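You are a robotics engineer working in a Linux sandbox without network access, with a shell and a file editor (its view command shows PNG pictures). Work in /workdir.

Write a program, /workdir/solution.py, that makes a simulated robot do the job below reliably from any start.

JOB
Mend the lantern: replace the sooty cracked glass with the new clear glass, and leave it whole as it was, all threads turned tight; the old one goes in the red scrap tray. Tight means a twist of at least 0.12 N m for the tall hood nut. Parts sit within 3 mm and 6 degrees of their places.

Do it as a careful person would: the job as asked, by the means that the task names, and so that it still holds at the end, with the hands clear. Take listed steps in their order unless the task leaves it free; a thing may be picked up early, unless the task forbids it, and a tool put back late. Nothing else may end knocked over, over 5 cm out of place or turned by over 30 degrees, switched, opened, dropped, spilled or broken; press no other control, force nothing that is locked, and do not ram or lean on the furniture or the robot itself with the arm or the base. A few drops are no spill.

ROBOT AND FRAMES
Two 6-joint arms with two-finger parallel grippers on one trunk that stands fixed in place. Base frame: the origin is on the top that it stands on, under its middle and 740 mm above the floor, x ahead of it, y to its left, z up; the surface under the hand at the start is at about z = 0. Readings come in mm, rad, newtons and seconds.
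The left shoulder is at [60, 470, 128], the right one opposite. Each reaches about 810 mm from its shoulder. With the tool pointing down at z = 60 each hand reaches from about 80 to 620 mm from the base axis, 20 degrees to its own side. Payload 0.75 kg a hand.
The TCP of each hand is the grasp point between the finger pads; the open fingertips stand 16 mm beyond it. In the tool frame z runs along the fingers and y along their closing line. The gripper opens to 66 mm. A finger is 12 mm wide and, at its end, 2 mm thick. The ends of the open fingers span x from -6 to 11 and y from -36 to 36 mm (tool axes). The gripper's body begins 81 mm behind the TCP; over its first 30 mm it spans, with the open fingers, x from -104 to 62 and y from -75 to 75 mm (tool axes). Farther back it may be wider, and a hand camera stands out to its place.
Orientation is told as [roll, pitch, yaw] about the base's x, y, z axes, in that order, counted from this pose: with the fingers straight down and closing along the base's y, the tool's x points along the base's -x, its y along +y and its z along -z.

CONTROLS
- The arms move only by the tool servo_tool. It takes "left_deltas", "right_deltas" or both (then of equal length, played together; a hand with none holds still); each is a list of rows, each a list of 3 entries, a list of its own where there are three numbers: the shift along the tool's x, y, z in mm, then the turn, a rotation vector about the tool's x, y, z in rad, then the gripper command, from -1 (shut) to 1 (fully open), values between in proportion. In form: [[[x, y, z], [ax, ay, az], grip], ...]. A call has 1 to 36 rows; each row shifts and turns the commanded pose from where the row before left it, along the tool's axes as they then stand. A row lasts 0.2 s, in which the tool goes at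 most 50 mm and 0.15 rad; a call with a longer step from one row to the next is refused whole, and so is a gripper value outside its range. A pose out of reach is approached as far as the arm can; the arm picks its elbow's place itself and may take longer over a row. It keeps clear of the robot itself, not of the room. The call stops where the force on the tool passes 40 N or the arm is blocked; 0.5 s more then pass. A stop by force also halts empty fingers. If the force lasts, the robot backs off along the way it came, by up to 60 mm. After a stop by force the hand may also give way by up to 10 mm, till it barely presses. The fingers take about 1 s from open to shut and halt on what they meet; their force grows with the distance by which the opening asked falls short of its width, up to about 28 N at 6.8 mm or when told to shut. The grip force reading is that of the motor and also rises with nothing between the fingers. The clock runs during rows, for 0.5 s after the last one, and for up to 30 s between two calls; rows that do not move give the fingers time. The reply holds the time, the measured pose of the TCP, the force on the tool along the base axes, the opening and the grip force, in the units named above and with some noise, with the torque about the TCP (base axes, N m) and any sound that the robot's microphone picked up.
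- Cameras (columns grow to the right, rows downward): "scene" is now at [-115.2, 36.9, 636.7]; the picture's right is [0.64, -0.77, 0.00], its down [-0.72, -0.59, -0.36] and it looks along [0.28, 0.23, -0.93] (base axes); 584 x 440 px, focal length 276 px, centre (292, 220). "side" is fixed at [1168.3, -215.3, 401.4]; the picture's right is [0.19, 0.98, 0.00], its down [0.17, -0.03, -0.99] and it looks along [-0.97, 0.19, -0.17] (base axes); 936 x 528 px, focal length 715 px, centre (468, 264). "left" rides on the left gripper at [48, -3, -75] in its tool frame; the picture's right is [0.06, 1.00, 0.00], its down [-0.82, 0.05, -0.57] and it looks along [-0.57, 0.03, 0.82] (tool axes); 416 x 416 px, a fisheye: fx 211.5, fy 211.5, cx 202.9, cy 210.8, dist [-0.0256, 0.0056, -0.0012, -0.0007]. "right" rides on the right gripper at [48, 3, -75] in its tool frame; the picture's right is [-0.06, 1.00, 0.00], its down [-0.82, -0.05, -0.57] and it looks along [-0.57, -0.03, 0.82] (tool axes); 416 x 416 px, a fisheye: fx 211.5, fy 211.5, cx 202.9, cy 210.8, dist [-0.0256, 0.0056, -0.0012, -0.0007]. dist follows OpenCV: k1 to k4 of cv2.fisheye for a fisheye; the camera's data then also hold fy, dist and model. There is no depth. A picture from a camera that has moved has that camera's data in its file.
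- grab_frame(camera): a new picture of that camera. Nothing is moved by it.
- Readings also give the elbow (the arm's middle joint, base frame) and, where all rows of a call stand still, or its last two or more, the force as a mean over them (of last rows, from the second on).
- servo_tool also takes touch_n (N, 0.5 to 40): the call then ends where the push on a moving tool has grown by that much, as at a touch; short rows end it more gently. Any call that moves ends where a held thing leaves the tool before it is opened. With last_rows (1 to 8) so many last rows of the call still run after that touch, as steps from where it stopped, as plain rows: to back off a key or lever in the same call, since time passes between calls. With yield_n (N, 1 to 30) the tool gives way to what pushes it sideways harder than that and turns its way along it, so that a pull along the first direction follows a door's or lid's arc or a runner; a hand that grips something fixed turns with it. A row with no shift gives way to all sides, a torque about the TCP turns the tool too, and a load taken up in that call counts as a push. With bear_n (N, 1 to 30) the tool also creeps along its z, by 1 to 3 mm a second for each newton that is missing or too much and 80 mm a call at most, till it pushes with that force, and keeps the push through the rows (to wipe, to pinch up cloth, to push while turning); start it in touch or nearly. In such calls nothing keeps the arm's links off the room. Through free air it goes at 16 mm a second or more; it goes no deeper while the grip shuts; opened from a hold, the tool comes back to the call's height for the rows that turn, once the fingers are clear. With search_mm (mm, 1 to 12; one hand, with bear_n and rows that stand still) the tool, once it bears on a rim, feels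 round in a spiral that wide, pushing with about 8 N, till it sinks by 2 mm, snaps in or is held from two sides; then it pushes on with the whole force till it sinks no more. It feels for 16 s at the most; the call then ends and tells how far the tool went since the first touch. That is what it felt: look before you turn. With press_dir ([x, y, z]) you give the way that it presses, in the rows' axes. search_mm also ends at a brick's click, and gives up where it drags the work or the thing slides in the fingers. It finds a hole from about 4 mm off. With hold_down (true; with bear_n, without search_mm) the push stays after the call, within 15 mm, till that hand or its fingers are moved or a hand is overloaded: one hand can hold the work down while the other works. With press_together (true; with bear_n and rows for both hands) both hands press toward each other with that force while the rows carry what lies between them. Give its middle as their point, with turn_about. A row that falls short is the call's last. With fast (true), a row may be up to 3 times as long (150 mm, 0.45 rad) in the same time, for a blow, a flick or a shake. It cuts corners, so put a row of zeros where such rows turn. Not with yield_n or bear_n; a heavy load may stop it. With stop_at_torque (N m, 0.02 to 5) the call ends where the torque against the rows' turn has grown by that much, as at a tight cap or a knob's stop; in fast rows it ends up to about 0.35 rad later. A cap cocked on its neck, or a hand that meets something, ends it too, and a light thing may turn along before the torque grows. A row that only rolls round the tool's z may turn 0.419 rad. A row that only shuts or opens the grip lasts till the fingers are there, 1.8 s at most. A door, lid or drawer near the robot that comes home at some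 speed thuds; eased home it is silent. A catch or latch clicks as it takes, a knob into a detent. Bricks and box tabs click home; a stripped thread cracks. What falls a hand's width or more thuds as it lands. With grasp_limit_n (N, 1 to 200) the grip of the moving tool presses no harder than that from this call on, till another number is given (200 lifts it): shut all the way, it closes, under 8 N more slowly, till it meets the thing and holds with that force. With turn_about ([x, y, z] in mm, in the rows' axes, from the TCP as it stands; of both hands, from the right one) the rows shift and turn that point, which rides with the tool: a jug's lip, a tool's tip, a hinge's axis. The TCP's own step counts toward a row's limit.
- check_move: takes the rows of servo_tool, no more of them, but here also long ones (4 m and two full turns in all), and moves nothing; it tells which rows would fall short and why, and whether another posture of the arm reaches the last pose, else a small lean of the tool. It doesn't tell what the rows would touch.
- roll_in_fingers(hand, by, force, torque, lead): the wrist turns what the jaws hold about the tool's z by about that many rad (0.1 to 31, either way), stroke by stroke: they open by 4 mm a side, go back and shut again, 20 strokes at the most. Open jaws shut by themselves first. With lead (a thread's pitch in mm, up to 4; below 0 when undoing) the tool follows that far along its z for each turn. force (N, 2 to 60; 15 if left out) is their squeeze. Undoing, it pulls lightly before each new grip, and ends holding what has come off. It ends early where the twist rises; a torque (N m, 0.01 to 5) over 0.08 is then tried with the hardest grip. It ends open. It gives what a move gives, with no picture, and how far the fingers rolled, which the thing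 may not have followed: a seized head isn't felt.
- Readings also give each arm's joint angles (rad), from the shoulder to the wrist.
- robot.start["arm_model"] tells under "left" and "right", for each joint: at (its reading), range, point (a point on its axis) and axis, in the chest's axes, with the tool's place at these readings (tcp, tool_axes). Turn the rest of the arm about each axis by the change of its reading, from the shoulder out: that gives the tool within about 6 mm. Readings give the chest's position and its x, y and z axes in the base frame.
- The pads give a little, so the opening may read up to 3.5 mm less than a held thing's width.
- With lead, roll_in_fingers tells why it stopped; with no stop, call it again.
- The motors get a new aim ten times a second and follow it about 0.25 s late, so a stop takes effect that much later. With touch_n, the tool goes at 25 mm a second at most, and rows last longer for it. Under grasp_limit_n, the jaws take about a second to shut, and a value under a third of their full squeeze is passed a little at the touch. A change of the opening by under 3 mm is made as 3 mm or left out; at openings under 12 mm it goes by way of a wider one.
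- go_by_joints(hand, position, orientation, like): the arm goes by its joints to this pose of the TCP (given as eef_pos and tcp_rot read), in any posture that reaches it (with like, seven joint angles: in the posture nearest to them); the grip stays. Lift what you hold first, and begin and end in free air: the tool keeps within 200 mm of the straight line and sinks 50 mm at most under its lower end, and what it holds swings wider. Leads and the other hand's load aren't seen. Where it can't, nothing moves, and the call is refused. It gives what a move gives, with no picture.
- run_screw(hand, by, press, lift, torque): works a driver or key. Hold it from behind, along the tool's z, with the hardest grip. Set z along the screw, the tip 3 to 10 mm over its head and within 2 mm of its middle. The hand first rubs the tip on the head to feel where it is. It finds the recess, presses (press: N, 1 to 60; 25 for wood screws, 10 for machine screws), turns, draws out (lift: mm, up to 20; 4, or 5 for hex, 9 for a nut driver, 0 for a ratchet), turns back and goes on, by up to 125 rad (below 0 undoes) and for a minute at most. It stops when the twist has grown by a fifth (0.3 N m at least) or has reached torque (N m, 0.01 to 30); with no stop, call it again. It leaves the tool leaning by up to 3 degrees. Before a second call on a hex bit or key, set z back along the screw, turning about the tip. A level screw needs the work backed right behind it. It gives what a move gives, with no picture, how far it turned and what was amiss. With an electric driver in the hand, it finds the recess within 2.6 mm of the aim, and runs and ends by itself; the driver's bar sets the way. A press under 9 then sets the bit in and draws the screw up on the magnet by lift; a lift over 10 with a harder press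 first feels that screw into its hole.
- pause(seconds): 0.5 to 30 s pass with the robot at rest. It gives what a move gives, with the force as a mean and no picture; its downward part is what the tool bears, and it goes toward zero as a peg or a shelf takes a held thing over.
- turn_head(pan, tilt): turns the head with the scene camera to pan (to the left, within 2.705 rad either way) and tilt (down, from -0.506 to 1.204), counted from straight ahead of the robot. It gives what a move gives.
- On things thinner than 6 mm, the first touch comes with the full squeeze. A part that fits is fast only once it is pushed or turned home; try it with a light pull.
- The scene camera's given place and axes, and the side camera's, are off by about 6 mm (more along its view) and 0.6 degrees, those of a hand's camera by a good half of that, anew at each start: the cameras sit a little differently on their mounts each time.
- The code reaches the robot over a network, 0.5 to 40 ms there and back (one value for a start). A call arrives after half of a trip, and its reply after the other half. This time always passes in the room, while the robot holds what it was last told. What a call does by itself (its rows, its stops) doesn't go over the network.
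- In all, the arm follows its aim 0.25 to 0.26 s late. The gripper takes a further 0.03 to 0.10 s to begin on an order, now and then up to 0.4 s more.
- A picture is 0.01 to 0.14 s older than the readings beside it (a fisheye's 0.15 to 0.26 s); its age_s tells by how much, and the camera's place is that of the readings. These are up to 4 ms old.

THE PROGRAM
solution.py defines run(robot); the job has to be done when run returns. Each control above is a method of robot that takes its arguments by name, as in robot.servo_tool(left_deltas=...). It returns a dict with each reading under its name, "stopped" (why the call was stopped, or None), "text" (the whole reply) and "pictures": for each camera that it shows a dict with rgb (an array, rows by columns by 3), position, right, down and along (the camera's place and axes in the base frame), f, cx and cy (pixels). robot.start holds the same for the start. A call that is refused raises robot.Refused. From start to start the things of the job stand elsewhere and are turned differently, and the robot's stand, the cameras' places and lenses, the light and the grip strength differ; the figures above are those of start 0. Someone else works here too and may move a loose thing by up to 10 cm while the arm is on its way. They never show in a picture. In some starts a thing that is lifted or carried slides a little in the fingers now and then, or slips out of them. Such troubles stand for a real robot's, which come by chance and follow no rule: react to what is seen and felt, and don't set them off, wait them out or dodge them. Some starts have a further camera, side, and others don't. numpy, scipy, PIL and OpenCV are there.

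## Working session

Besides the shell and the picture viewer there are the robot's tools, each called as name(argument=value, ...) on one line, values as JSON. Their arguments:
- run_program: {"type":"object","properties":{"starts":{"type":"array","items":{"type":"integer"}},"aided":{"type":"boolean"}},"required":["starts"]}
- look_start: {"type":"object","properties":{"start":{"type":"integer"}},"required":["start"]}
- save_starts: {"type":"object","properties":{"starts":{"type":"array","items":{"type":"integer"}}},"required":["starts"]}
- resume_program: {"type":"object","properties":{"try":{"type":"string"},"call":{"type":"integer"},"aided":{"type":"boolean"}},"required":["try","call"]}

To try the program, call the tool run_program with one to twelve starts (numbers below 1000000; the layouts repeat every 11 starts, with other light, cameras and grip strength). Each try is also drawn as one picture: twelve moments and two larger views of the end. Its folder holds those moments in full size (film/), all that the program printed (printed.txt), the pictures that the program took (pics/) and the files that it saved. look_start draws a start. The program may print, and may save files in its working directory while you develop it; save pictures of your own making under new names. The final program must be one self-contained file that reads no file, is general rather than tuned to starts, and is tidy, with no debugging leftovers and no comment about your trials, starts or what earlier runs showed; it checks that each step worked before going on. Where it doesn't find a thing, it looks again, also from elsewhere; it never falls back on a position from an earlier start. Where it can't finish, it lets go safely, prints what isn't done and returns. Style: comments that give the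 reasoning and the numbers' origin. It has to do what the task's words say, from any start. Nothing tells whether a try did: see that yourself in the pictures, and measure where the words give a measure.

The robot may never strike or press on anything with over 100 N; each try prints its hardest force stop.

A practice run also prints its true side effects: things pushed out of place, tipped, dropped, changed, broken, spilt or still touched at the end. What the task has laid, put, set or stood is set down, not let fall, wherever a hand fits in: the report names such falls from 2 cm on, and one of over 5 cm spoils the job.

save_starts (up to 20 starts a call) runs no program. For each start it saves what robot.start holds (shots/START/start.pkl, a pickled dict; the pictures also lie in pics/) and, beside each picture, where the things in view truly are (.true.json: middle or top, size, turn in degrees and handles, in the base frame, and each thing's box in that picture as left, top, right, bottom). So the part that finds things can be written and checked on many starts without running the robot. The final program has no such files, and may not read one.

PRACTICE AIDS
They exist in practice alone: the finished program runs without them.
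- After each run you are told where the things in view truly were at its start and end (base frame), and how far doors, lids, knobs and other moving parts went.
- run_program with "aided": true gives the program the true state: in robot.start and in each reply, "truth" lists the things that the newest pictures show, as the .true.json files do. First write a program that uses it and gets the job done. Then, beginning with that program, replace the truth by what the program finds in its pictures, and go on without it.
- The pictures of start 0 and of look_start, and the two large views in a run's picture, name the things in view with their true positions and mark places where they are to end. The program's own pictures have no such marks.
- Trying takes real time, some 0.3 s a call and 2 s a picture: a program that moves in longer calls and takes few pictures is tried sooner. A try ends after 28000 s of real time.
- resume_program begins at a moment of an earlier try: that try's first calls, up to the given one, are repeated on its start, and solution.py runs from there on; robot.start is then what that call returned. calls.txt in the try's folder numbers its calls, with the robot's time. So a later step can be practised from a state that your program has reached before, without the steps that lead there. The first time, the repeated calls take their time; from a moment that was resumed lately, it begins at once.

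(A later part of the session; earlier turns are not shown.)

```bash
cd /workdir; tail -n +11 runs/007*/log.txt | sed 's/\.0,/,/g' | cut -c1-200 | head -n -1;  tail -1 runs/007*/log.txt | grep -o "{'name': '[^']*\(plate\|cap\|top\|chim\)[^}]*}"
```

```text
[27 53s p10] 0 sup 0.88 0.67 nut [ 0.33 -0.03 -0.72] L [ 70.72 150.74 145.53] miss 0.34 [157, 157.0] ([68, 150, 75.0], 117, 0)
[42 71s p11] 1 sup 0.81 0.69 nut [ 0.31  0.03 -0.05] L [ 70.49 150.78 145.87] miss 0.45 [157, 158.0] ([68, 150, 75.0], 118, 0)
[50 83s p12] 2 sup 0.87 0.71 nut [ 0.3  -0.08  0.67] L [ 70.44 151.06 145.84] miss 0.19 [157, 158.0] ([67, 150, 75.0], 117, 0)
[65 101s p13] 3 sup 0.88 0.73 nut [0.42 0.07 1.21] L [ 70.43 150.79 145.53] miss 0.55 [157, 159.0] ([67, 150, 75.0], 117, 0)
[77 116s p14] 4 sup 0.87 0.65 nut [ 0.21 -0.07  2.11] L [ 69.76 151.2  145.78] miss 0.29 [157, 160.0] ([67, 150, 75.0], 117, 0)
[92 134s p15] 5 sup 0.88 0.65 nut [ 0.25 -0.    2.81] L [ 69.39 151.29 145.54] miss 0.19 [157, 160.0] ([66, 150, 75.0], 117, 0)
[107 152s p16] 6 sup 0.86 0.65 nut [ 0.38 -0.11  3.37] L [ 69.39 151.28 145.69] miss 0.49 [157, 161.0] ([66, 150, 75.0], 117, 0)
[120 168s p17] 7 sup 0.85 0.76 nut [ 0.2  -0.12  4.2 ] L [ 68.08 153.02 145.71] miss 0.37 [157, 162.0] ([65, 152, 75.0], 115, 0)
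[122 173s p17] free p [ 46.2  200.25 181.43] tilt [-0.24 -0.15] roll 2.74 F [-0.4 -2.6 -0.7] T [ 0.01 -0.01 -0.02] w 20.00 8.70
[123 174s p17] lift p [ 45.93 200.24 188.8 ] tilt [-0.3  -0.02] roll 2.75 F [-0.2 -0.5 -5.2] T [-0.27  0.04 -0.04] w 20.00 9.20
[124 175s p18] [([86, 104, 157.0], 115, 0, [142, 172.0]), ([42, 198, 170.0], 38, 2, [154, 185.0])] [([65, 152, 75.0], 115, 0, [0, 149.0])]
[136 190s p19] above p [229.93 229.17  48.41] tilt [ 0.32 -0.06] roll 0.06 F [ 4.1 -5.  -0.5] T [0.19 0.19 0.  ] w 20.00 8.80
[138 193s p20] STOP servo_tool {'touch_n': 4} stopped in row 10 (left hand): the force on the tool changed by as much as was asked; the commanded pose now lies on the row's line, as far along as the t
[138 193s p20] touch p [228.78 230.66  34.39] tilt [-0.14  0.26] roll 0.05 F [-2.1  2.5 -1. ] T [-0.19 -0.16  0.  ] w 20.00 8.90
[141 196s p22] open p [228.4  231.28  34.58] tilt [-0.21  0.35] roll 0.05 F [-1.1   0.62 -0.95] T [-0.14 -0.19 -0.07] w 33.90 0.10
[151 211s p24] 0 sup 0.88 0.67 nut [-0.18 -0.02  0.13] L [ 67.65 153.17 145.33] miss 0.14 [157, 15.0] ([65, 152, 75.0], 115, 0)
[161 224s p25] 1 sup 0.84 0.67 nut [-0.33  0.    0.98] L [ 67.79 153.39 145.29] miss 0.31 [158, 15.0] ([65, 152, 75.0], 115, 0)
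[167 235s p26] 2 sup 0.87 0.71 nut [-0.26 -0.04  1.65] L [ 67.93 153.46 145.22] miss 0.21 [158, 15.0] ([65, 152, 75.0], 116, 0)
[180 251s p27] 3 sup 0.84 0.76 nut [-0.32 -0.02  2.42] L [ 68.02 153.57 145.14] miss 0.27 [159, 15.0] ([65, 152, 75.0], 116, 0)
[195 269s p28] 4 sup 0.86 0.65 nut [-0.13 -0.    2.84] L [ 68.25 153.42 145.27] miss 0.63 [160, 15.0] ([65, 152, 75.0], 116, 0)
[208 285s p29] 5 sup 0.86 0.69 nut [-0.24 -0.02  3.72] L [ 68.38 153.6  145.1 ] miss 0.10 [160, 15.0] ([66, 152, 75.0], 116, 0)
[223 303s p30] 6 sup 0.87 0.69 nut [-0.02 -0.02  4.09] L [ 68.39 153.51 145.43] miss 2.84 [161, 15.0] ([66, 152, 75.0], 116, 0)
[238 320s p31] 7 sup 0.85 0.72 nut [0.21 0.   4.47] L [ 71.85 153.15 145.55] miss 0.64 [162, 15.0] ([69, 152, 75.0], 115, 0)
[240 325s p31] free p [ 92.17 105.11 180.92] tilt [ 0.38 -0.01] roll 2.74 F [-1.   6.1 -0.5] T [-0.12  0.03  0.  ] w 21.30 9.40
[241 326s p31] lift p [ 92.09 104.69 187.99] tilt [0.3  0.08] roll 2.74 F [-0.4  2.4 -5.7] T [-0.22 -0.13 -0.01] w 21.30 8.60
[242 328s p32] [([89, 103, 170.0], 76, 0, [155, 185.0]), ([224, 230, 15.0], -78, 0, [0, 30.0])] [([69, 152, 75.0], 115, 0, [0, 149.0])]
[250 340s p33] above p [-79.37 269.99  47.68] tilt [0.14 0.1 ] roll 0.06 F [ 1.9  4.2 -1.5] T [ 0.    0.03 -0.01] w 21.30 9.10
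[252 342s p34] STOP servo_tool {'touch_n': 4} stopped in row 3 (left hand): the force on the tool changed by as much as was asked; the commanded pose now lies on the row's line, as far along as the to
[252 342s p34] touch p [-79.41 269.73  44.97] tilt [0.13 0.11] roll 0.06 F [-2.  -2.5 -4.6] T [-0.13  0.16  0.04] w 21.30 9.30
[255 345s p36] open p [-79.12 270.9   45.2 ] tilt [0.27 0.55] roll 0.06 F [-1.69 -1.95 -3.12] T [-0.14  0.03 -0.02] w 35.40 0.10
[258 350s p37] [([-85, 267, 15.0], -117, 0, [0, 30.0]), ([224, 230, 15.0], -78, 0, [0, 30.0])]
[261 355s p38] 0.98 [ 71.86 153.02 145.44]
[270 364s p39] hood p [ 71.65 152.47 162.03] tilt [-0.5  -0.12] roll 0.42 F [-0.28  4.56 -0.93] T [ 0.08 -0.07  0.01] w 49.60 12.60
[272 366s p40] lift p [ 71.54 151.76 165.02] tilt [-0.5  -0.13] roll 0.42 F [ 1.5 -0.6 -6.1] T [-0.21  0.03  0.05] w 49.60 12.90
[274 368s p41] lift p [ 71.58 152.04 170.33] tilt [-0.49 -0.13] roll 0.42 F [-0.8 -0.9 -5.4] T [-0.25  0.    0.05] w 49.60 12.80
[276 370s p42] lift p [ 71.83 152.12 179.64] tilt [-0.48 -0.12] roll 0.42 F [ 0.6 -1.5 -5.5] T [-0.24  0.02 -0.01] w 49.60 12.60
[278 374s p43] lift p [ 71.82 152.29 220.56] tilt [-0.45 -0.12] roll 0.42 F [-0.2 -1.1 -6.3] T [-0.26  0.05 -0.02] w 49.60 12.30
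[283 382s p44] above p [220.02  59.48  37.78] tilt [-0.01  0.13] roll 0.05 F [-3.7  8.1 -1.8] T [-0.24 -0.04  0.05] w 49.60 12.80
[285 385s p45] STOP servo_tool {'touch_n': 4} stopped in row 10 (left hand): the force on the tool changed by as much as was asked; the commanded pose now lies on the row's line, as far along as the t
[285 385s p45] touch p [221.53  58.67  22.67] tilt [ 0.04 -0.1 ] roll 0.05 F [-1.4  1.6 -1.7] T [-0.2 -0.1  0. ] w 49.60 12.70
[288 388s p47] open p [221.53  61.25  22.93] tilt [0.1  0.74] roll 0.05 F [-0.97  2.16  0.48] T [ 0.2   0.01 -0.03] w 63.70 0.00
[291 394s p48] [([218, 59, 15.0], 112, 0, [0, 29.0]), ([-85, 267, 15.0], -117, 0, [0, 30.0]), ([224, 230, 15.0], -78, 0, [0, 30.0])]
{'name': 'chimney collar', 'centre': [67.0, 151.0, 146.0], 'size': [121.0, 74.0, 19.0], 'yaw': 115.0, 'tilt': 0, 'foot_top_z': [136.0, 155.0]}
```

```bash
cd /workdir; ls; ls src dev runs; wc -l src/* dev/*.py; cat dev/build.sh dev/show.py dev/mont.py
```

```text
__pycache__
dev
pics
runs
shots
solution.py
src
start0
dev:
base0.py
base1.py
build.sh
cal1.pkl
cal1.py
cal2.pkl
cal2.py
cal3.pkl
cal3.py
cal4.pkl
cal4.py
e1.py
e2.py
e3.py
elib.py
geo.py
geom0.py
harness.py
lag.py
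m.png
mont.py
ov.py
ov0.png
ov1.png
ov2.py
ovs.png
show.py
vis0.py
z.png

runs:
002_start0
003_start1
003_start10
003_start12
003_start3
003_start5
003_start9
004_start3
004_start5
005_start3
006_start3
007_start3

src:
10_geometry.py
20_vision.py
30_parts.py
40_arm.py
  153 src/10_geometry.py
  236 src/20_vision.py
   48 src/30_parts.py
  225 src/40_arm.py
   37 dev/base0.py
   38 dev/base1.py
   46 dev/cal1.py
   24 dev/cal2.py
   38 dev/cal3.py
   41 dev/cal4.py
   36 dev/e1.py
   52 dev/e2.py
   80 dev/e3.py
   58 dev/elib.py
   13 dev/geo.py
   37 dev/geom0.py
   32 dev/harness.py
   10 dev/lag.py
   30 dev/mont.py
   16 dev/ov.py
   13 dev/ov2.py
   12 dev/show.py
   92 dev/vis0.py
 1367 total
#!/bin/bash
# usage: build.sh [experiment.py]
cd /workdir; cat src/*.py > solution.py
if [ -n "$1" ]; then cat dev/harness.py "$1" >> solution.py; fi
python3 -m py_compile solution.py
# usage: show.py run cols scale crop(x0,y0,x1,y1 or -) n n n ...
import sys,pickle,glob,numpy as np,cv2
sys.path.insert(0,'/workdir/dev');from mont import mont
run=glob.glob('/workdir/runs/'+sys.argv[1]+'*')[0] if not sys.argv[1].count('_') else '/workdir/runs/'+sys.argv[1].replace('_','_start')
cols,k=int(sys.argv[2]),float(sys.argv[3]);cr=[0,0,416,416] if sys.argv[4]=='-' else list(map(int,sys.argv[4].split(',')))
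ns=[]
for a in sys.argv[5:]: ns+=list(range(int(a.split('-')[0]),int(a.split('-')[-1])+1))
ims=[]
for n in ns:
    r=pickle.load(open(f'{run}/pic{n:03d}.pkl','rb'))['rgb'][cr[1]:cr[3],cr[0]:cr[2]]
    ims.append(cv2.resize((255*(r/255)**0.8).astype(np.uint8),None,fx=k,fy=k,interpolation=cv2.INTER_CUBIC if k>1 else cv2.INTER_AREA))
mont(ims,cols,'/workdir/dev/m.png',ns)
import sys,glob,numpy as np,cv2
from PIL import Image
def mont(ims,cols,out,labels=None):
    h=max(i.shape[0] for i in ims); w=max(i.shape[1] for i in ims)
    rows=-(-len(ims)//cols)
    M=np.zeros((rows*h,cols*w,3),np.uint8)
    for k,i in enumerate(ims):
        i=np.ascontiguousarray(i).copy()
        if labels: cv2.putText(i,str(labels[k]),(3,14),0,0.5,(255,255,0),1,cv2.LINE_AA)
        M[k//cols*h:k//cols*h+i.shape[0],k%cols*w:k%cols*w+i.shape[1]]=i
    Image.fromarray(M).save(out)
if __name__=='__main__':
    run,cols,scale=sys.argv[1],int(sys.argv[2]),float(sys.argv[3])
    fs=[]
    for a in sys.argv[4:]: fs+=sorted(glob.glob(f'{run}/pics/{a}*.png'))
    ims=[cv2.resize(np.array(Image.open(f).convert('RGB')),None,fx=scale,fy=scale,interpolation=cv2.INTER_CUBIC if scale>1 else cv2.INTER_AREA) for f in fs]
    mont(ims,cols,'dev/m.png',[f.split('/')[-1][:-4] for f in fs])
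def plot(series,size=(300,220),title='',lines=False):
    """series: list of (x,y,color)"""
    W,H=size;im=np.full((H,W,3),255,np.uint8)
    xs=np.concatenate([np.asarray(s[0],float) for s in series]);ys=np.concatenate([np.asarray(s[1],float) for s in series])
    x0,x1,y0,y1=xs.min(),xs.max()+1e-9,ys.min(),ys.max()+1e-9
    f=lambda x,y:(int(45+(x-x0)/(x1-x0)*(W-55)),int(H-20-(y-y0)/(y1-y0)*(H-40)))
    for x,y,c in series:
        pts=[f(a,b) for a,b in zip(x,y)]
        for p in pts: cv2.circle(im,p,2,c,-1)
        if lines: cv2.polylines(im,[np.array(pts)],False,c,1)
    for t,p in [('%.2f'%y1,(0,24)),('%.2f'%y0,(0,H-20)),('%.2f'%x0,(40,H-4)),('%.2f'%x1,(W-50,H-4)),(title,(80,12))]: cv2.putText(im,t,p,0,0.4,(0,0,0),1,cv2.LINE_AA)
    cv2.rectangle(im,(0,0),(W-1,H-1),(150,150,150))
    return im
```

```bash
cd /workdir; cat src/10_geometry.py src/20_vision.py
```

```text
import itertools

import cv2
import numpy as np
from scipy.ndimage import gaussian_filter1d
from scipy.optimize import least_squares
from scipy.spatial.transform import Rotation

# ----------------------------------------------------------------------------------------------
# Geometry.  Lengths are in mm, angles in rad; a pose is a 4 x 4 matrix.
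# ----------------------------------------------------------------------------------------------

UP = np.array([0.0, 0.0, 1.0])
FINGERS_DOWN = np.diag([-1.0, 1.0, -1.0])       # the tool's axes at roll = pitch = yaw = 0


class Trouble(Exception):
    """A step that could not be done; the text says which."""


def rot_x(a):
    c, s = np.cos(a), np.sin(a)
    return np.array([[1.0, 0, 0], [0, c, -s], [0, s, c]])


def rot_y(a):
    c, s = np.cos(a), np.sin(a)
    return np.array([[c, 0, s], [0, 1.0, 0], [-s, 0, c]])


def rot_z(a):
    c, s = np.cos(a), np.sin(a)
    return np.array([[c, -s, 0], [s, c, 0], [0, 0, 1.0]])


def rot_exp(vector):
    return cv2.Rodrigues(np.array(vector, float))[0]


def rot_log(R):
    return Rotation.from_matrix(R).as_rotvec()


def pose(p=(0, 0, 0), R=np.eye(3)):
    T = np.eye(4)
    T[:3, :3], T[:3, 3] = R, p
    return T


def inv(T):
    return pose(-T[:3, :3].T @ T[:3, 3], T[:3, :3].T)


def apply(T, points):
    return np.asarray(points, float) @ T[:3, :3].T + T[:3, 3]


def nudge(v):
    """The pose made of a shift v[:3] and a rotation vector v[3:]."""
    return pose(v[:3], rot_exp(v[3:6]))


def twist(T):
    """The inverse of nudge."""
    return np.r_[T[:3, 3], rot_log(T[:3, :3])]


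def moved(T, shift):
    """T shifted along the base axes."""
    return pose(T[:3, 3] + shift, T[:3, :3])


def upright(xy, z=0.0, yaw=0.0):
    return pose([xy[0], xy[1], z], rot_z(yaw))


def pointing_down(p, yaw, lean=0.0):
    """A tool pose; lean swings the fingertips forward, the way that the hand camera looks."""
    return pose(p, rot_z(yaw) @ rot_y(-lean) @ FINGERS_DOWN)


def yaw_of(T):
    return np.arctan2(T[1, 0], T[0, 0])


def tilt_of(T):
    return np.arccos(min(abs(T[2, 2]), 1.0))


def bearing(v):
    return np.arctan2(v[1], v[0])


def heading(a):
    return np.array([np.cos(a), np.sin(a)])


def wrap(a, period=2 * np.pi):
    return (a + period / 2) % period - period / 2


def norm(v):
    return np.linalg.norm(v, axis=-1)


def straight(A, B, step=25.0, turn=0.1):
    """Poses from A (left out) to B on a straight line."""
    shift, spin = B[:3, 3] - A[:3, 3], rot_log(A[:3, :3].T @ B[:3, :3])
    n = int(max(1, np.ceil(norm(shift) / step), np.ceil(norm(spin) / turn)))
    return [pose(A[:3, 3] + shift * i / n, A[:3, :3] @ rot_exp(spin * i / n)) for i in range(1, n + 1)]


class Linkage:
    """One arm's six joints.  The lengths are those between the points of robot.start["arm_model"]."""
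    UPPER = np.array([60.0, 0.0, 300.0])
    FOREARM, HAND = 300.0, 199.8
    # The joints' ranges less room for their reading errors; the elbow also stays bent a little,
    # since a stretched arm cannot correct its reach.
    LOW = np.array([-2.9, -1.7, 0.42, -1.2, 0.35, -2.92])
    HIGH = np.array([2.9, 1.17, 2.9, 1.2, 2.15, 2.92])

    def __init__(self, side):
        self.sign = 1 if side == "right" else -1        # the left arm counts its rolls the other way
        self.shoulder = np.array([60.0, -470.0 * self.sign, 128.0])

    def chain(self, q):
        """Elbow, wrist and tool pose at the joint angles q."""
        s = self.sign
        upper = rot_z(s * q[0]) @ rot_y(q[1])
        fore = upper @ rot_y(q[2])
        tool = fore @ rot_z(s * q[3]) @ rot_y(q[4]) @ rot_z(s * q[5])
        elbow = self.shoulder + upper @ self.UPPER
        wrist = elbow + fore[:, 2] * self.FOREARM
        return elbow, wrist, pose(wrist + tool[:, 2] * self.HAND, tool)

    def forward(self, q):
        return self.chain(q)[2]

    def inverse(self, T):
        """The joint angles with the elbow up; beyond its reach the arm is stretched toward T."""
        w = T[:3, 3] - self.HAND * T[:3, 2] - self.shoulder
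        a, b, crank = norm(self.UPPER), self.FOREARM, np.arctan2(self.UPPER[0], self.UPPER[2])
        bend = np.arccos(np.clip((w @ w - a * a - b * b) / (2 * a * b), -1, 1))
        lift = np.arctan2(norm(w[:2]), w[2]) - np.arctan2(b * np.sin(bend), a + b * np.cos(bend))
        M = (rot_z(bearing(w)) @ rot_y(lift + bend)).T @ T[:3, :3]
        s = self.sign
        return np.array([s * bearing(w), lift - crank, bend + crank, s * np.arctan2(M[1, 2], M[0, 2]),
                         np.arccos(np.clip(M[2, 2], -1, 1)), s * np.arctan2(M[2, 1], -M[2, 0])])

    def allows(self, q):
        return bool(np.all(q > self.LOW) and np.all(q < self.HIGH))


# ----------------------------------------------------------------------------------------------
# Pictures, and the fitting of known shapes to their edges.
# ----------------------------------------------------------------------------------------------

class Picture:
    """A camera's picture with its lens model; self.pose is the camera's pose in the base frame."""

    def __init__(self, data):
        self.rgb = np.asarray(data["rgb"], np.float32)
        u, _, v = np.linalg.svd(np.column_stack([data["right"], data["down"], data["along"]]))
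        self.pose = pose(data["position"], u @ v)
        self.f, self.dist = data["f"], data.get("dist")
        self.centre = np.array([data["cx"], data["cy"]]) - 0.5      # pixel middles at whole numbers
        rows, cols = self.rgb.shape[:2]
        self.clear = np.zeros((rows, cols), np.float32)             # 1 where the room is in view
        self.clear[3:-3, 3:-3] = 1
        if self.dist is not None:                                   # the fisheye's image circle
            self.clear[norm(np.dstack(np.meshgrid(np.arange(cols), np.arange(rows))) - self.centre) > 210] = 0

    def project(self, P):
        """Pixels of points given in the camera's frame."""
        if self.dist is None:
            return P[..., :2] / np.maximum(P[..., 2:], 1e-3) * self.f + self.centre
        r = np.maximum(norm(P[..., :2]), 1e-9)
        angle = np.arctan2(r, P[..., 2])
        a2, k = np.minimum(angle * angle, 1.7), self.dist
        angle = angle * (1 + a2 * (k[0] + a2 * (k[1] + a2 * (k[2] + a2 * k[3]))))
        return P[..., :2] * (self.f * angle / r)[..., None] + self.centre

    def pixels(self, P):
        """Pixels of points given in the base frame."""
        return self.project(apply(inv(self.pose), P))

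    def sample(self, uv, image=None, how=cv2.INTER_LINEAR):
        image = self.rgb if image is None else image
        flat = np.clip(uv, -50, 2000).astype(np.float32).reshape(-1, 2)
        spare = -len(flat) % 512                                    # remap wants a 2-D map of modest size
        grid = np.vstack([flat, np.zeros((spare, 2), np.float32)]).reshape(-1, 512, 2)
        out = cv2.remap(image, grid, None, how).reshape((-1,) + image.shape[2:])
        return out[:len(flat)].reshape(uv.shape[:-1] + image.shape[2:])

    def sees(self, uv):
        return self.sample(uv, self.clear) > 0.99

    def cover(self, P, margin=3):
        """Leave out the polygon P (camera frame) from all that is looked at."""
        outline = np.round(np.clip(self.project(P), -2000, 2000)).astype(np.int32)
        cv2.fillPoly(self.clear, [outline], 0)
        cv2.polylines(self.clear, [outline], True, 0, 2 * margin)

    def plan_view(self, middle, z, half, step):
        """The level plane at height z seen from above: colours, whether in view, and the places."""
        g = np.arange(-half, half + step / 2, step)
        xy = np.dstack(np.meshgrid(middle[0] + g, middle[1] + g))
        uv = self.pixels(np.dstack([xy, np.full(xy.shape[:2], float(z))]))
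        return self.sample(uv), self.sees(uv), xy

    def edges(self, P, tangent, reach, line=False):
        """Search across a curve (camera frame) for the nearest clear edge within reach pixels.

        Gives the edge's pixels, the normals, and the step in colour per pixel (0 for none found).
        With line, a thin line is sought in place of an edge.
        """
        uv = self.project(P)
        along = self.project(P + 0.1 * tangent) - uv
        along /= np.maximum(norm(along), 1e-9)[:, None]
        normal = along[:, ::-1] * [1, -1]
        s = np.arange(-reach - 3, reach + 3.01, 0.5)
        across = uv[:, None] + s[:, None] * normal[:, None]
        profile = sum(self.sample(across + k * along[:, None], how=cv2.INTER_CUBIC) for k in (-0.8, 0, 0.8)) / 3
        g = 2 * norm(gaussian_filter1d(profile, 1.2, axis=1, order=1))
        if np.any(line):
            g = np.where(np.reshape(line, (-1, 1)), 8 * norm(gaussian_filter1d(profile, 1.8, axis=1, order=2)), g)
        inner = g[:, 1:-1]
        peak = (inner >= g[:, :-2]) & (inner > g[:, 2:]) & (np.abs(s[1:-1]) <= reach)
        score = peak * np.sqrt(inner) * np.exp(-0.5 * (s[1:-1] / (0.7 * reach)) ** 2)
        i, row = score.argmax(1) + 1, np.arange(len(P))
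        before, top, after = g[row, i - 1], g[row, i], g[row, i + 1]
        found = (score.max(1) > 0) & (top > 4)                      # the grain stays under 4 levels a pixel
        offset = found * (s[i] + 0.25 * (before - after) / np.minimum(before - 2 * top + after, -1e-6))
        return uv + offset[:, None] * normal, normal, found * top


class Shape:
    """The edges of a thing in its own frame, and the upright cylinders that can hide them."""

    def __init__(self, *parts):
        self.curves, self.walls, self.solids = [], [], []
        for part in parts:
            self.curves += part.curves
            self.walls += part.walls
            self.solids += part.solids

    def ring(self, r, z, at=(0, 0), arc=(0, 2 * np.pi), line=False):
        n = int(np.clip(r * 3, 14, 150) * (arc[1] - arc[0]) / (2 * np.pi)) + 1
        a = arc[0] + (np.arange(n) + 0.5) * (arc[1] - arc[0]) / n
        P = np.column_stack([at[0] + r * np.cos(a), at[1] + r * np.sin(a), np.full(n, float(z))])
        self.curves.append((P, np.column_stack([-np.sin(a), np.cos(a), 0 * a]), np.full(n, line)))
        return self

    def edge(self, a, b, n):
        self.curves.append((np.linspace(a, b, n), np.tile(np.subtract(b, a) / norm(np.subtract(b, a)), (n, 1)),
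                            np.full(n, False)))
        return self

    def wall(self, r, low, high, at=(0, 0)):
        """A cylinder's side, whose outline depends on where it is seen from."""
        self.walls.append((at[0], at[1], r, low, high))
        return self

    def solid(self, r, low, high, at=(0, 0)):
        self.solids.append((at[0], at[1], r, low, high))
        return self

    def hides(self, P, eye):
        sight = eye - P
        rise = np.where(np.abs(sight[:, 2]) < 1e-9, 1e-9, sight[:, 2])
        hidden = np.zeros(len(P), bool)
        for x, y, r, low, high in self.solids:
            a, b = (low + 0.15 - P[:, 2]) / rise, (high - 0.15 - P[:, 2]) / rise
            first, last = np.maximum(np.minimum(a, b), 0), np.minimum(np.maximum(a, b), 1)
            off = P[:, :2] - [x, y]
            t = np.clip(-(off * sight[:, :2]).sum(1) / np.maximum(norm(sight[:, :2]) ** 2, 1e-9), first, last)
            hidden |= (last > first) & (norm(off + t[:, None] * sight[:, :2]) < r - 0.15)
        return hidden

    def in_sight(self, T, cover=()):
        """The edge points that a camera sees with the shape at T, their tangents, and which are thin lines.

        cover lists other shapes that may be in the way, each with its pose in the camera's frame.
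        """
        eye, curves = inv(T)[:3, 3], list(self.curves)
        for x, y, r, low, high in self.walls:
            to_eye = eye[:2] - [x, y]
            if norm(to_eye) > 1.3 * r:
                for side in (-1, 1):
                    px, py = [x, y] + r * heading(bearing(to_eye) + side * np.arccos(r / norm(to_eye)))
                    curves += Shape().edge((px, py, low + 1), (px, py, high - 1), int((high - low) / 2.5) + 2).curves
        P, tangent, line = (np.concatenate(c) for c in zip(*curves))
        keep = ~self.hides(P, eye)
        for other, where in cover:
            keep &= ~other.hides(apply(inv(where) @ T, P), inv(where)[:3, 3])
        return P[keep], tangent[keep], line[keep]


def search(picture, shape, guess, shifts, count=3, cover=()):
    """Of the poses guess + shift (along the shape's axes), those whose outline meets most edges."""
    P, tangent, _ = shape.in_sight(guess, cover)
    thin = max(1, len(P) // 90)
    P, tangent = apply(guess, P[::thin]), tangent[::thin] @ guess[:3, :3].T
    points = P + (shifts @ guess[:3, :3].T)[:, None]
    uv = picture.project(points)
    along = picture.project(points + 0.1 * tangent) - uv
    along /= np.maximum(norm(along), 1e-9)[..., None]
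    soft = cv2.GaussianBlur(picture.rgb, (0, 0), 1.0)
    du, dv = (picture.sample(uv, cv2.Sobel(soft, cv2.CV_32F, *d, scale=1 / 8)) for d in ((1, 0), (0, 1)))
    across = norm(du * along[..., 1:] - dv * along[..., :1]) - norm(du * along[..., :1] + dv * along[..., 1:])
    seen = picture.sees(uv)
    score = (seen * across / (np.abs(across) + 8)).sum(1) / np.maximum(seen.sum(1), 0.6 * len(P))
    best = []
    for _ in range(count):
        i = score.argmax()
        best.append(guess @ pose(shifts[i]))
        score[norm(uv - uv[i]).mean(1) < 4] = -1
    return best


def shift_grid(sideways, step, heights=(0,)):
    g = np.arange(-np.ceil(sideways / step), np.ceil(sideways / step) + 1) * step
    return np.array([(x, y, z) for x in g for y in g for z in heights if np.hypot(x, y) <= sideways + step / 2])


def locate(picture, shape, guess, shifts, spread, cover=(), reaches=(4, 2.5, 1.5)):
    """Search, then fit; the best of a few candidates."""
    fits = [Fit(picture, shape, T, spread, reaches, cover) for T in search(picture, shape, guess, shifts, 3, cover)]
    return max(fits, key=lambda f: f.support * np.sqrt(f.seen))


class Fit:
    """A shape's pose in the camera's frame, found by pulling its outline onto the picture's edges.

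    spread tells how far the first guess may be off: shift along and turn about the shape's own axes.
    Afterwards support is the share of the visible outline that lies on an edge, seen the number of
    points in sight, and info the inverse covariance that the picture alone gives to the pose.
    """
    EDGE_NOISE = 0.25       # px, scatter of single edge points about a true outline

    def __init__(self, picture, shape, guess, spread, reaches=(5, 3, 2, 1.5), cover=()):
        self.pose, prior = guess, np.diag(1 / np.square(spread))
        self.info, self.support, self.seen = np.zeros((6, 6)), 0.0, 0
        for reach in reaches:
            P, tangent, line = shape.in_sight(self.pose, cover)
            keep = picture.sees(picture.project(apply(self.pose, P))) if len(P) else np.zeros(0, bool)
            P, tangent, line = P[keep], tangent[keep], line[keep]
            self.seen = len(P)
            if self.seen < 6:
                self.support = 0.0
                return
            uv, normal, step = picture.edges(apply(self.pose, P), tangent @ self.pose[:3, :3].T, reach, line)

            def misses(T):
                return ((picture.project(apply(T, P)) - uv) * normal).sum(1)

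            noise = max(self.EDGE_NOISE, reach / 6)
            for scale in noise * np.array([4, 2, 1.4, 1, 1]):       # from lenient to strict with outliers
                miss = misses(self.pose)
                J = np.column_stack([(misses(self.pose @ nudge(d)) - miss) / 1e-4 for d in np.eye(6) * 1e-4])
                weight = np.minimum(step / 16, 1) ** 2 / (1 + (miss / scale) ** 2) / noise ** 2
                self.info = J.T @ (J * weight[:, None])
                pull = J.T @ (weight * miss) + prior @ twist(inv(guess) @ self.pose)
                self.pose = self.pose @ nudge(-np.linalg.solve(self.info + prior, pull))
            self.support = np.mean((step > 0) & (np.abs(misses(self.pose)) < 0.6))


def greenness(rgb):
    """About 0.4 on the hood's enamel, under 0.15 on the table."""
    return (rgb[..., 1] - rgb[..., 0]) / (rgb[..., 1] + rgb[..., 0] + 12)


def brassiness(rgb):
    """Over 0.35 on brass, about 0.1 on the table."""
    return (np.minimum(rgb[..., 0], 1.3 * rgb[..., 1]) - rgb[..., 2]) / (rgb[..., 0] + rgb[..., 2] + 20)


def best_match(score, kernel, xy):
    """Where a kernel matches a plan view best: the mean score under it, and the place."""
    match = cv2.matchTemplate(score.astype(np.float32), kernel.astype(np.float32), cv2.TM_CCORR)
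    i, j = np.unravel_index(match.argmax(), match.shape)
    return match[i, j] / np.abs(kernel).sum(), xy[i + kernel.shape[0] // 2, j + kernel.shape[1] // 2]


def radii(half, step):
    g = np.arange(-half, half + step / 2, step)
    return np.hypot(*np.meshgrid(g, g))
```

```bash
cd /workdir; cat src/30_parts.py src/40_arm.py
```

```text
# ----------------------------------------------------------------------------------------------
# The parts.
# ----------------------------------------------------------------------------------------------
ROD_X = 52.0
HOOD_Z, HOOD_R = 141.4, 64.0
NUT_Z, NUT_HEIGHT, NUT_R = 142.0, 30.0, 11.0
LANTERN_Z = 145.0

def nut_shape(x=0.0, z=0.0):
    at = (x, 0)
    return (Shape().ring(NUT_R, z + NUT_HEIGHT, at).ring(2.4, z + NUT_HEIGHT, at)
            .solid(NUT_R, z + 18, z + NUT_HEIGHT, at).solid(6.5, z, z + 18, at))

def whole_lantern(nuts=(-1, 1)):
    z = -LANTERN_Z
    return Shape(Shape().ring(HOOD_R, HOOD_Z + z).solid(25, 141 + z, 160 + z), *[nut_shape(s * ROD_X, NUT_Z + z) for s in nuts])

def find_hood(picture, middle, half, heights):
    r = radii(78, 2.0)
    kernel = 1.0 * ((r > 48) & (r < HOOD_R)) + 0.3 * (r <= 48) - 1.0 * ((r >= HOOD_R) & (r < 78))
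    found = []
    for z in heights:
        rgb, seen, xy = picture.plan_view(middle, z, half + 80, 2.0)
        score, place = best_match(seen * np.clip((greenness(rgb) - 0.17) / 0.07, -1, 1), kernel, xy)
        found.append((score, np.r_[place, z]))
    return max(found, key=lambda f: f[0])

def find_nut_line(picture, centre):
    angles = np.radians(np.arange(0, 180, 2.0))
    disc = np.array([(x, y, 0) for x in range(-8, 9, 2) for y in range(-8, 9, 2) if np.hypot(x, y) < 9])
    score = 0
    for side in (-1, 1):
        tops = centre + np.column_stack([side * ROD_X * heading(angles).T, np.full(len(angles), 31.0)])
        score = score + np.clip(brassiness(picture.sample(picture.pixels(tops[:, None] + disc))) - 0.2, 0, 0.2).mean(1)
    return angles[score.argmax()]

def finger_edges(width):
    shape = Shape()
    for s in (-1, 1):
        for a, b, n in FINGER_EDGES:
            shape.edge(*[(x, s * (y + width / 2), z) for x, y, z in (a, b)], n)
    return shape

FINGER_EDGES = (((6.32, 0.0, 15.46), (1.16, 0.0, 15.3), 6), ((8.99, 3.2, 12.34), (16.43, 19.63, -24.95), 24),
                ((-2.34, 0.24, 12.18), (-21.8, 5.69, -40.51), 30))
FINGER_OUTLINE = np.array([(-1.2, 0, 15.4), (8.4, 0, 15.6), (8.4, 1.9, 15.4), (18, 23, -33), (22, 60, -33), (22, 110, -70),
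                           (-20, 60, -75), (-26, 4, -75), (-26, 6.8, -52)])

# ----------------------------------------------------------------------------------------------
# The arms.
# ----------------------------------------------------------------------------------------------

def camera_mount(side):
    """The hand camera's nominal pose in the tool frame, from the robot's data."""
    s = 1 if side == "right" else -1
    u, _, v = np.linalg.svd([[-0.06 * s, -0.8167, -0.574], [0.9982, -0.049 * s, -0.0346 * s], [0, -0.575, 0.818]])
    return pose([48.0, 2.8 * s, -74.3], u @ v)


class Calibration:
    """What the pictures have taught about an arm: where its tool and camera truly are.

    The joints' readings are off by amounts that stay the same through a start, shoulder and elbow
    sag with the reach, and the camera sits off its mount.  These 14 numbers are fitted, along with
    the places of the things seen, to all sightings of upright things and of the hand's own fingers.
    """
    SPREAD = np.r_[0.025, 0.015, 0.025, 0.05, 0.025, 0.05,      # joint offsets
                   3.0, 3.0, 7.0, 0.005, 0.005, 0.005,          # camera, as the robot's data put it
                   0.005, 0.01]                                 # sag at full reach
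    # What the readings cannot repeat: an encoder step is 0.0015 rad, and the gears have play.
    SLACK = np.diag(np.square([0.35, 0.35, 0.35, 0.003, 0.003, 0.003]))
    FINGER_SLACK = np.diag(np.square([0.15, 0.15, 0.15, 0.002, 0.002, 0.002]))

    def __init__(self, links, side):
        self.links, self.nominal = links, camera_mount(side)
        self.values = np.zeros(14)
        self.sightings, self.fingers, self.marks = [], [], {}

    def error(self, q, v=None):
        """True joint angles less the readings."""
        v = self.values if v is None else v
        upper, fore = np.sin(q[1] + 0.2), np.sin(q[1] + q[2])
        return v[:6] + np.r_[0, v[12] * (upper + fore) / 2, v[13] * fore, 0, 0, 0]

    def mount(self, v=None):
        return self.nominal @ nudge((self.values if v is None else v)[6:12])

    def true_pose(self, q, v=None):
        return self.links.forward(q + self.error(q, v))

    def readings_for(self, T):
        q = self.links.inverse(T)
        return q - self.error(q - self.error(q))

    def add_mark(self, name, T, spread):
        """A thing that stands still at about T; spread is for x, y, z and its turn about z."""
        self.marks[name] = [T, np.array(spread, float), np.zeros(4)]
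        self.sightings = [s for s in self.sightings if s[0] != name]

    def mark(self, name, v=None):
        T, _, found = self.marks[name]
        v = found if v is None else v
        return T @ pose(v[:3], rot_z(v[3]))

    @staticmethod
    def weights(fit, slack):
        return np.linalg.cholesky(np.linalg.inv(np.linalg.inv(fit.info + 1e-6 * np.eye(6)) + slack)).T

    def saw(self, name, q, fit):
        self.sightings.append((name, q, inv(fit.pose), self.weights(fit, self.SLACK)))
        self.solve()

    def saw_fingers(self, fit):
        self.fingers.append((inv(fit.pose), self.weights(fit, self.FINGER_SLACK)))
        self.solve()

    def solve(self):
        names = list(self.marks)
        spread = np.concatenate([self.SPREAD] + [self.marks[n][1] for n in names])

        def misses(x):
            mount = self.mount(x)
            places = {n: self.mark(n, x[14 + 4 * i:18 + 4 * i]) for i, n in enumerate(names)}
            return np.concatenate(
                [x / spread] + [W @ twist(seen @ inv(mount)) for seen, W in self.fingers]
                + [W @ twist(seen @ inv(self.true_pose(q, x) @ mount) @ places[n]) for n, q, seen, W in self.sightings])

        start = np.concatenate([self.values] + [self.marks[n][2] for n in names])
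        x = least_squares(misses, start, x_scale=spread, loss="soft_l1", f_scale=2.0, max_nfev=15).x
        self.values = x[:14]
        for i, n in enumerate(names):
            self.marks[n][2] = x[14 + 4 * i:18 + 4 * i]


class Arm:
    """An arm that is moved by true poses: calibration and the joints' friction are allowed for."""
    # Half the band in which a joint's friction lets its command move without it, from small steps to and fro.
    PLAY = np.radians([0.1, 0.42, 0.3, 0.16, 0.2, 0.1])

    def __init__(self, robot, side):
        self.robot, self.side = robot, side
        self.links = Linkage(side)
        self.cal = Calibration(self.links, side)
        self.grip, self.squeeze = 1.0, 200
        self.take(robot.start)
        self.forget_command()

    # -- state

    def take(self, reply):
        s = self.side
        read = pose(reply[s + "_eef_pos"], Rotation.from_euler("xyz", reply[s + "_tcp_rot"]).as_matrix() @ FINGERS_DOWN)
        self.q = self.links.inverse(read)
        self.width = reply[s + "_gripper_width"]
        self.force = np.array(reply.get(s + "_mean force", reply[s + "_wrist_force"]))
        self.reply = reply

    def forget_command(self):
        """After a stop the robot takes the measured pose for the commanded one."""
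        self.command, self.lean = self.q.copy(), np.zeros(6)

    @property
    def tool(self):
        return self.cal.true_pose(self.q)

    def azimuth(self, p):
        return bearing(p[:2] - self.links.shoulder[:2])

    def distance(self, p):
        return norm(p[:2] - self.links.shoulder[:2])

    def reaches(self, T):
        return self.links.allows(self.cal.readings_for(T))

    # -- moving

    def send(self, commands, **options):
        """Run through a list of commanded joint angles, one a row.  Gives why it stopped, or None."""
        rows, last = [], self.links.forward(self.command)
        for q in commands:
            for T in straight(last, self.links.forward(q), 45.0, 0.14):
                step = twist(inv(last) @ T)
                rows.append([step[:3].tolist(), step[3:].tolist(), self.grip])
                last = T
        before, lag = self.q, self.command - self.q
        for i in range(0, len(rows), 36):
            self.take(self.robot.servo_tool(**{self.side + "_deltas": rows[i:i + 36]}, **options))
            if self.reply["stopped"]:
                self.forget_command()
                return self.reply["stopped"]
        self.command = commands[-1]
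        crept = np.clip(self.lean + (self.command - self.q - lag) / self.PLAY, -1, 1)
        self.lean = np.where(np.abs(self.q - before) > np.radians(0.1), np.sign(self.q - before), crept)
        return None

    def follow(self, joints, rest=1, **options):
        """Go through the given readings, with each joint's command led by its friction's band."""
        commands, last, lean = [], self.q, self.lean
        bias = self.command - self.q - self.lean * self.PLAY
        for q in joints:
            turning = np.abs(q - last) > np.radians(0.04)
            lean = np.where(turning, np.sign(q - last), lean)
            last = np.where(turning, q, last)
            commands.append(q + bias + lean * self.PLAY)
        return self.send(commands + commands[-1:] * rest, **options)

    def go(self, T, step=20.0, **options):
        """A straight move to the true pose T."""
        return self.follow([self.cal.readings_for(P) for P in straight(self.tool, T, step)], **options)

    def settle(self, T, within=0.5, point=(0, 0, 0), tries=10):
        """Small steps till a point of the tool is where the pose T has it.  Gives the miss sideways."""
        for attempt in range(tries + 1):
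            now = self.tool
            miss = apply(T, point) - apply(now, point)
            askew = norm(rot_log(now[:3, :3].T @ T[:3, :3])) > 0.012
            if attempt == tries or (norm(miss[:2]) < within and abs(miss[2]) < 2 * within and not askew):
                break
            # The wrist jumps by a third of a degree when it moves at all, so it is left alone if it can be.
            R = T[:3, :3] if askew else now[:3, :3]
            aim = self.cal.readings_for(pose(apply(T, point) - R @ point, R))
            if self.follow([self.q + 0.85 * (aim - self.q)], rest=0):
                break
        return norm(miss[:2])

    def roll(self, angle, rate=0.4, **options):
        """Turn the wrist alone, about the tool's z, by rate a row at the most."""
        n = int(np.ceil(abs(angle) / rate))
        rows = [[[0, 0, 0], [0, 0, angle / n], self.grip]] * n
        for i in range(0, n, 36):
            self.take(self.robot.servo_tool(**{self.side + "_deltas": rows[i:i + 36]}, **options))
            if self.reply["stopped"]:
                self.forget_command()
                return self.reply["stopped"]
        self.command = self.command + np.r_[np.zeros(5), self.links.sign * angle]
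        self.lean = np.r_[self.lean[:5], np.sign(self.links.sign * angle)]
        return None

    def set_opening(self, width, squeeze=None):
        self.grip = float(np.clip(width / 33.0 - 1, -1, 1))
        options = {} if squeeze is None else {"grasp_limit_n": squeeze}
        self.send([self.command], **options)

    def pause(self, seconds=0.5):
        self.take(self.robot.pause(seconds=seconds))

    # -- looking

    def look(self, mask_fingers=True):
        """A picture of the hand camera, with its calibrated pose."""
        self.pause()        # a picture is up to 0.26 s old, and the arm is as late again
        picture = Picture(self.robot.grab_frame(camera=self.side)["pictures"][self.side])
        picture.pose = self.tool @ self.cal.mount()
        if mask_fingers:
            for s in (-1, 1):
                corners = (FINGER_OUTLINE + [0, self.width / 2, 0]) * [1, s, 1]
                outline = np.vstack([np.linspace(a, b, 6) for a, b in zip(corners, np.roll(corners, -1, 0))])
                picture.cover(apply(inv(self.cal.mount()), outline))
            picture.clear[345:] = 0                                 # the gripper's body
        return picture

    def look_at_fingers(self):
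        """The empty fingers' edges tell where the camera sits on the hand."""
        picture, shape = self.look(mask_fingers=False), finger_edges(self.width)
        spread = [4, 4, 4, 0.005, 0.005, 0.005]
        shifts = (-8, 0, 8) if not self.cal.fingers else (0,)
        fit = max((Fit(picture, shape, inv(self.cal.mount() @ pose([0, 0, z])), spread, (9, 6, 4, 2.5, 1.5))
                   for z in shifts), key=lambda f: f.support)
        if fit.support > 0.7:
            self.cal.saw_fingers(fit)
        return fit.support > 0.7
```

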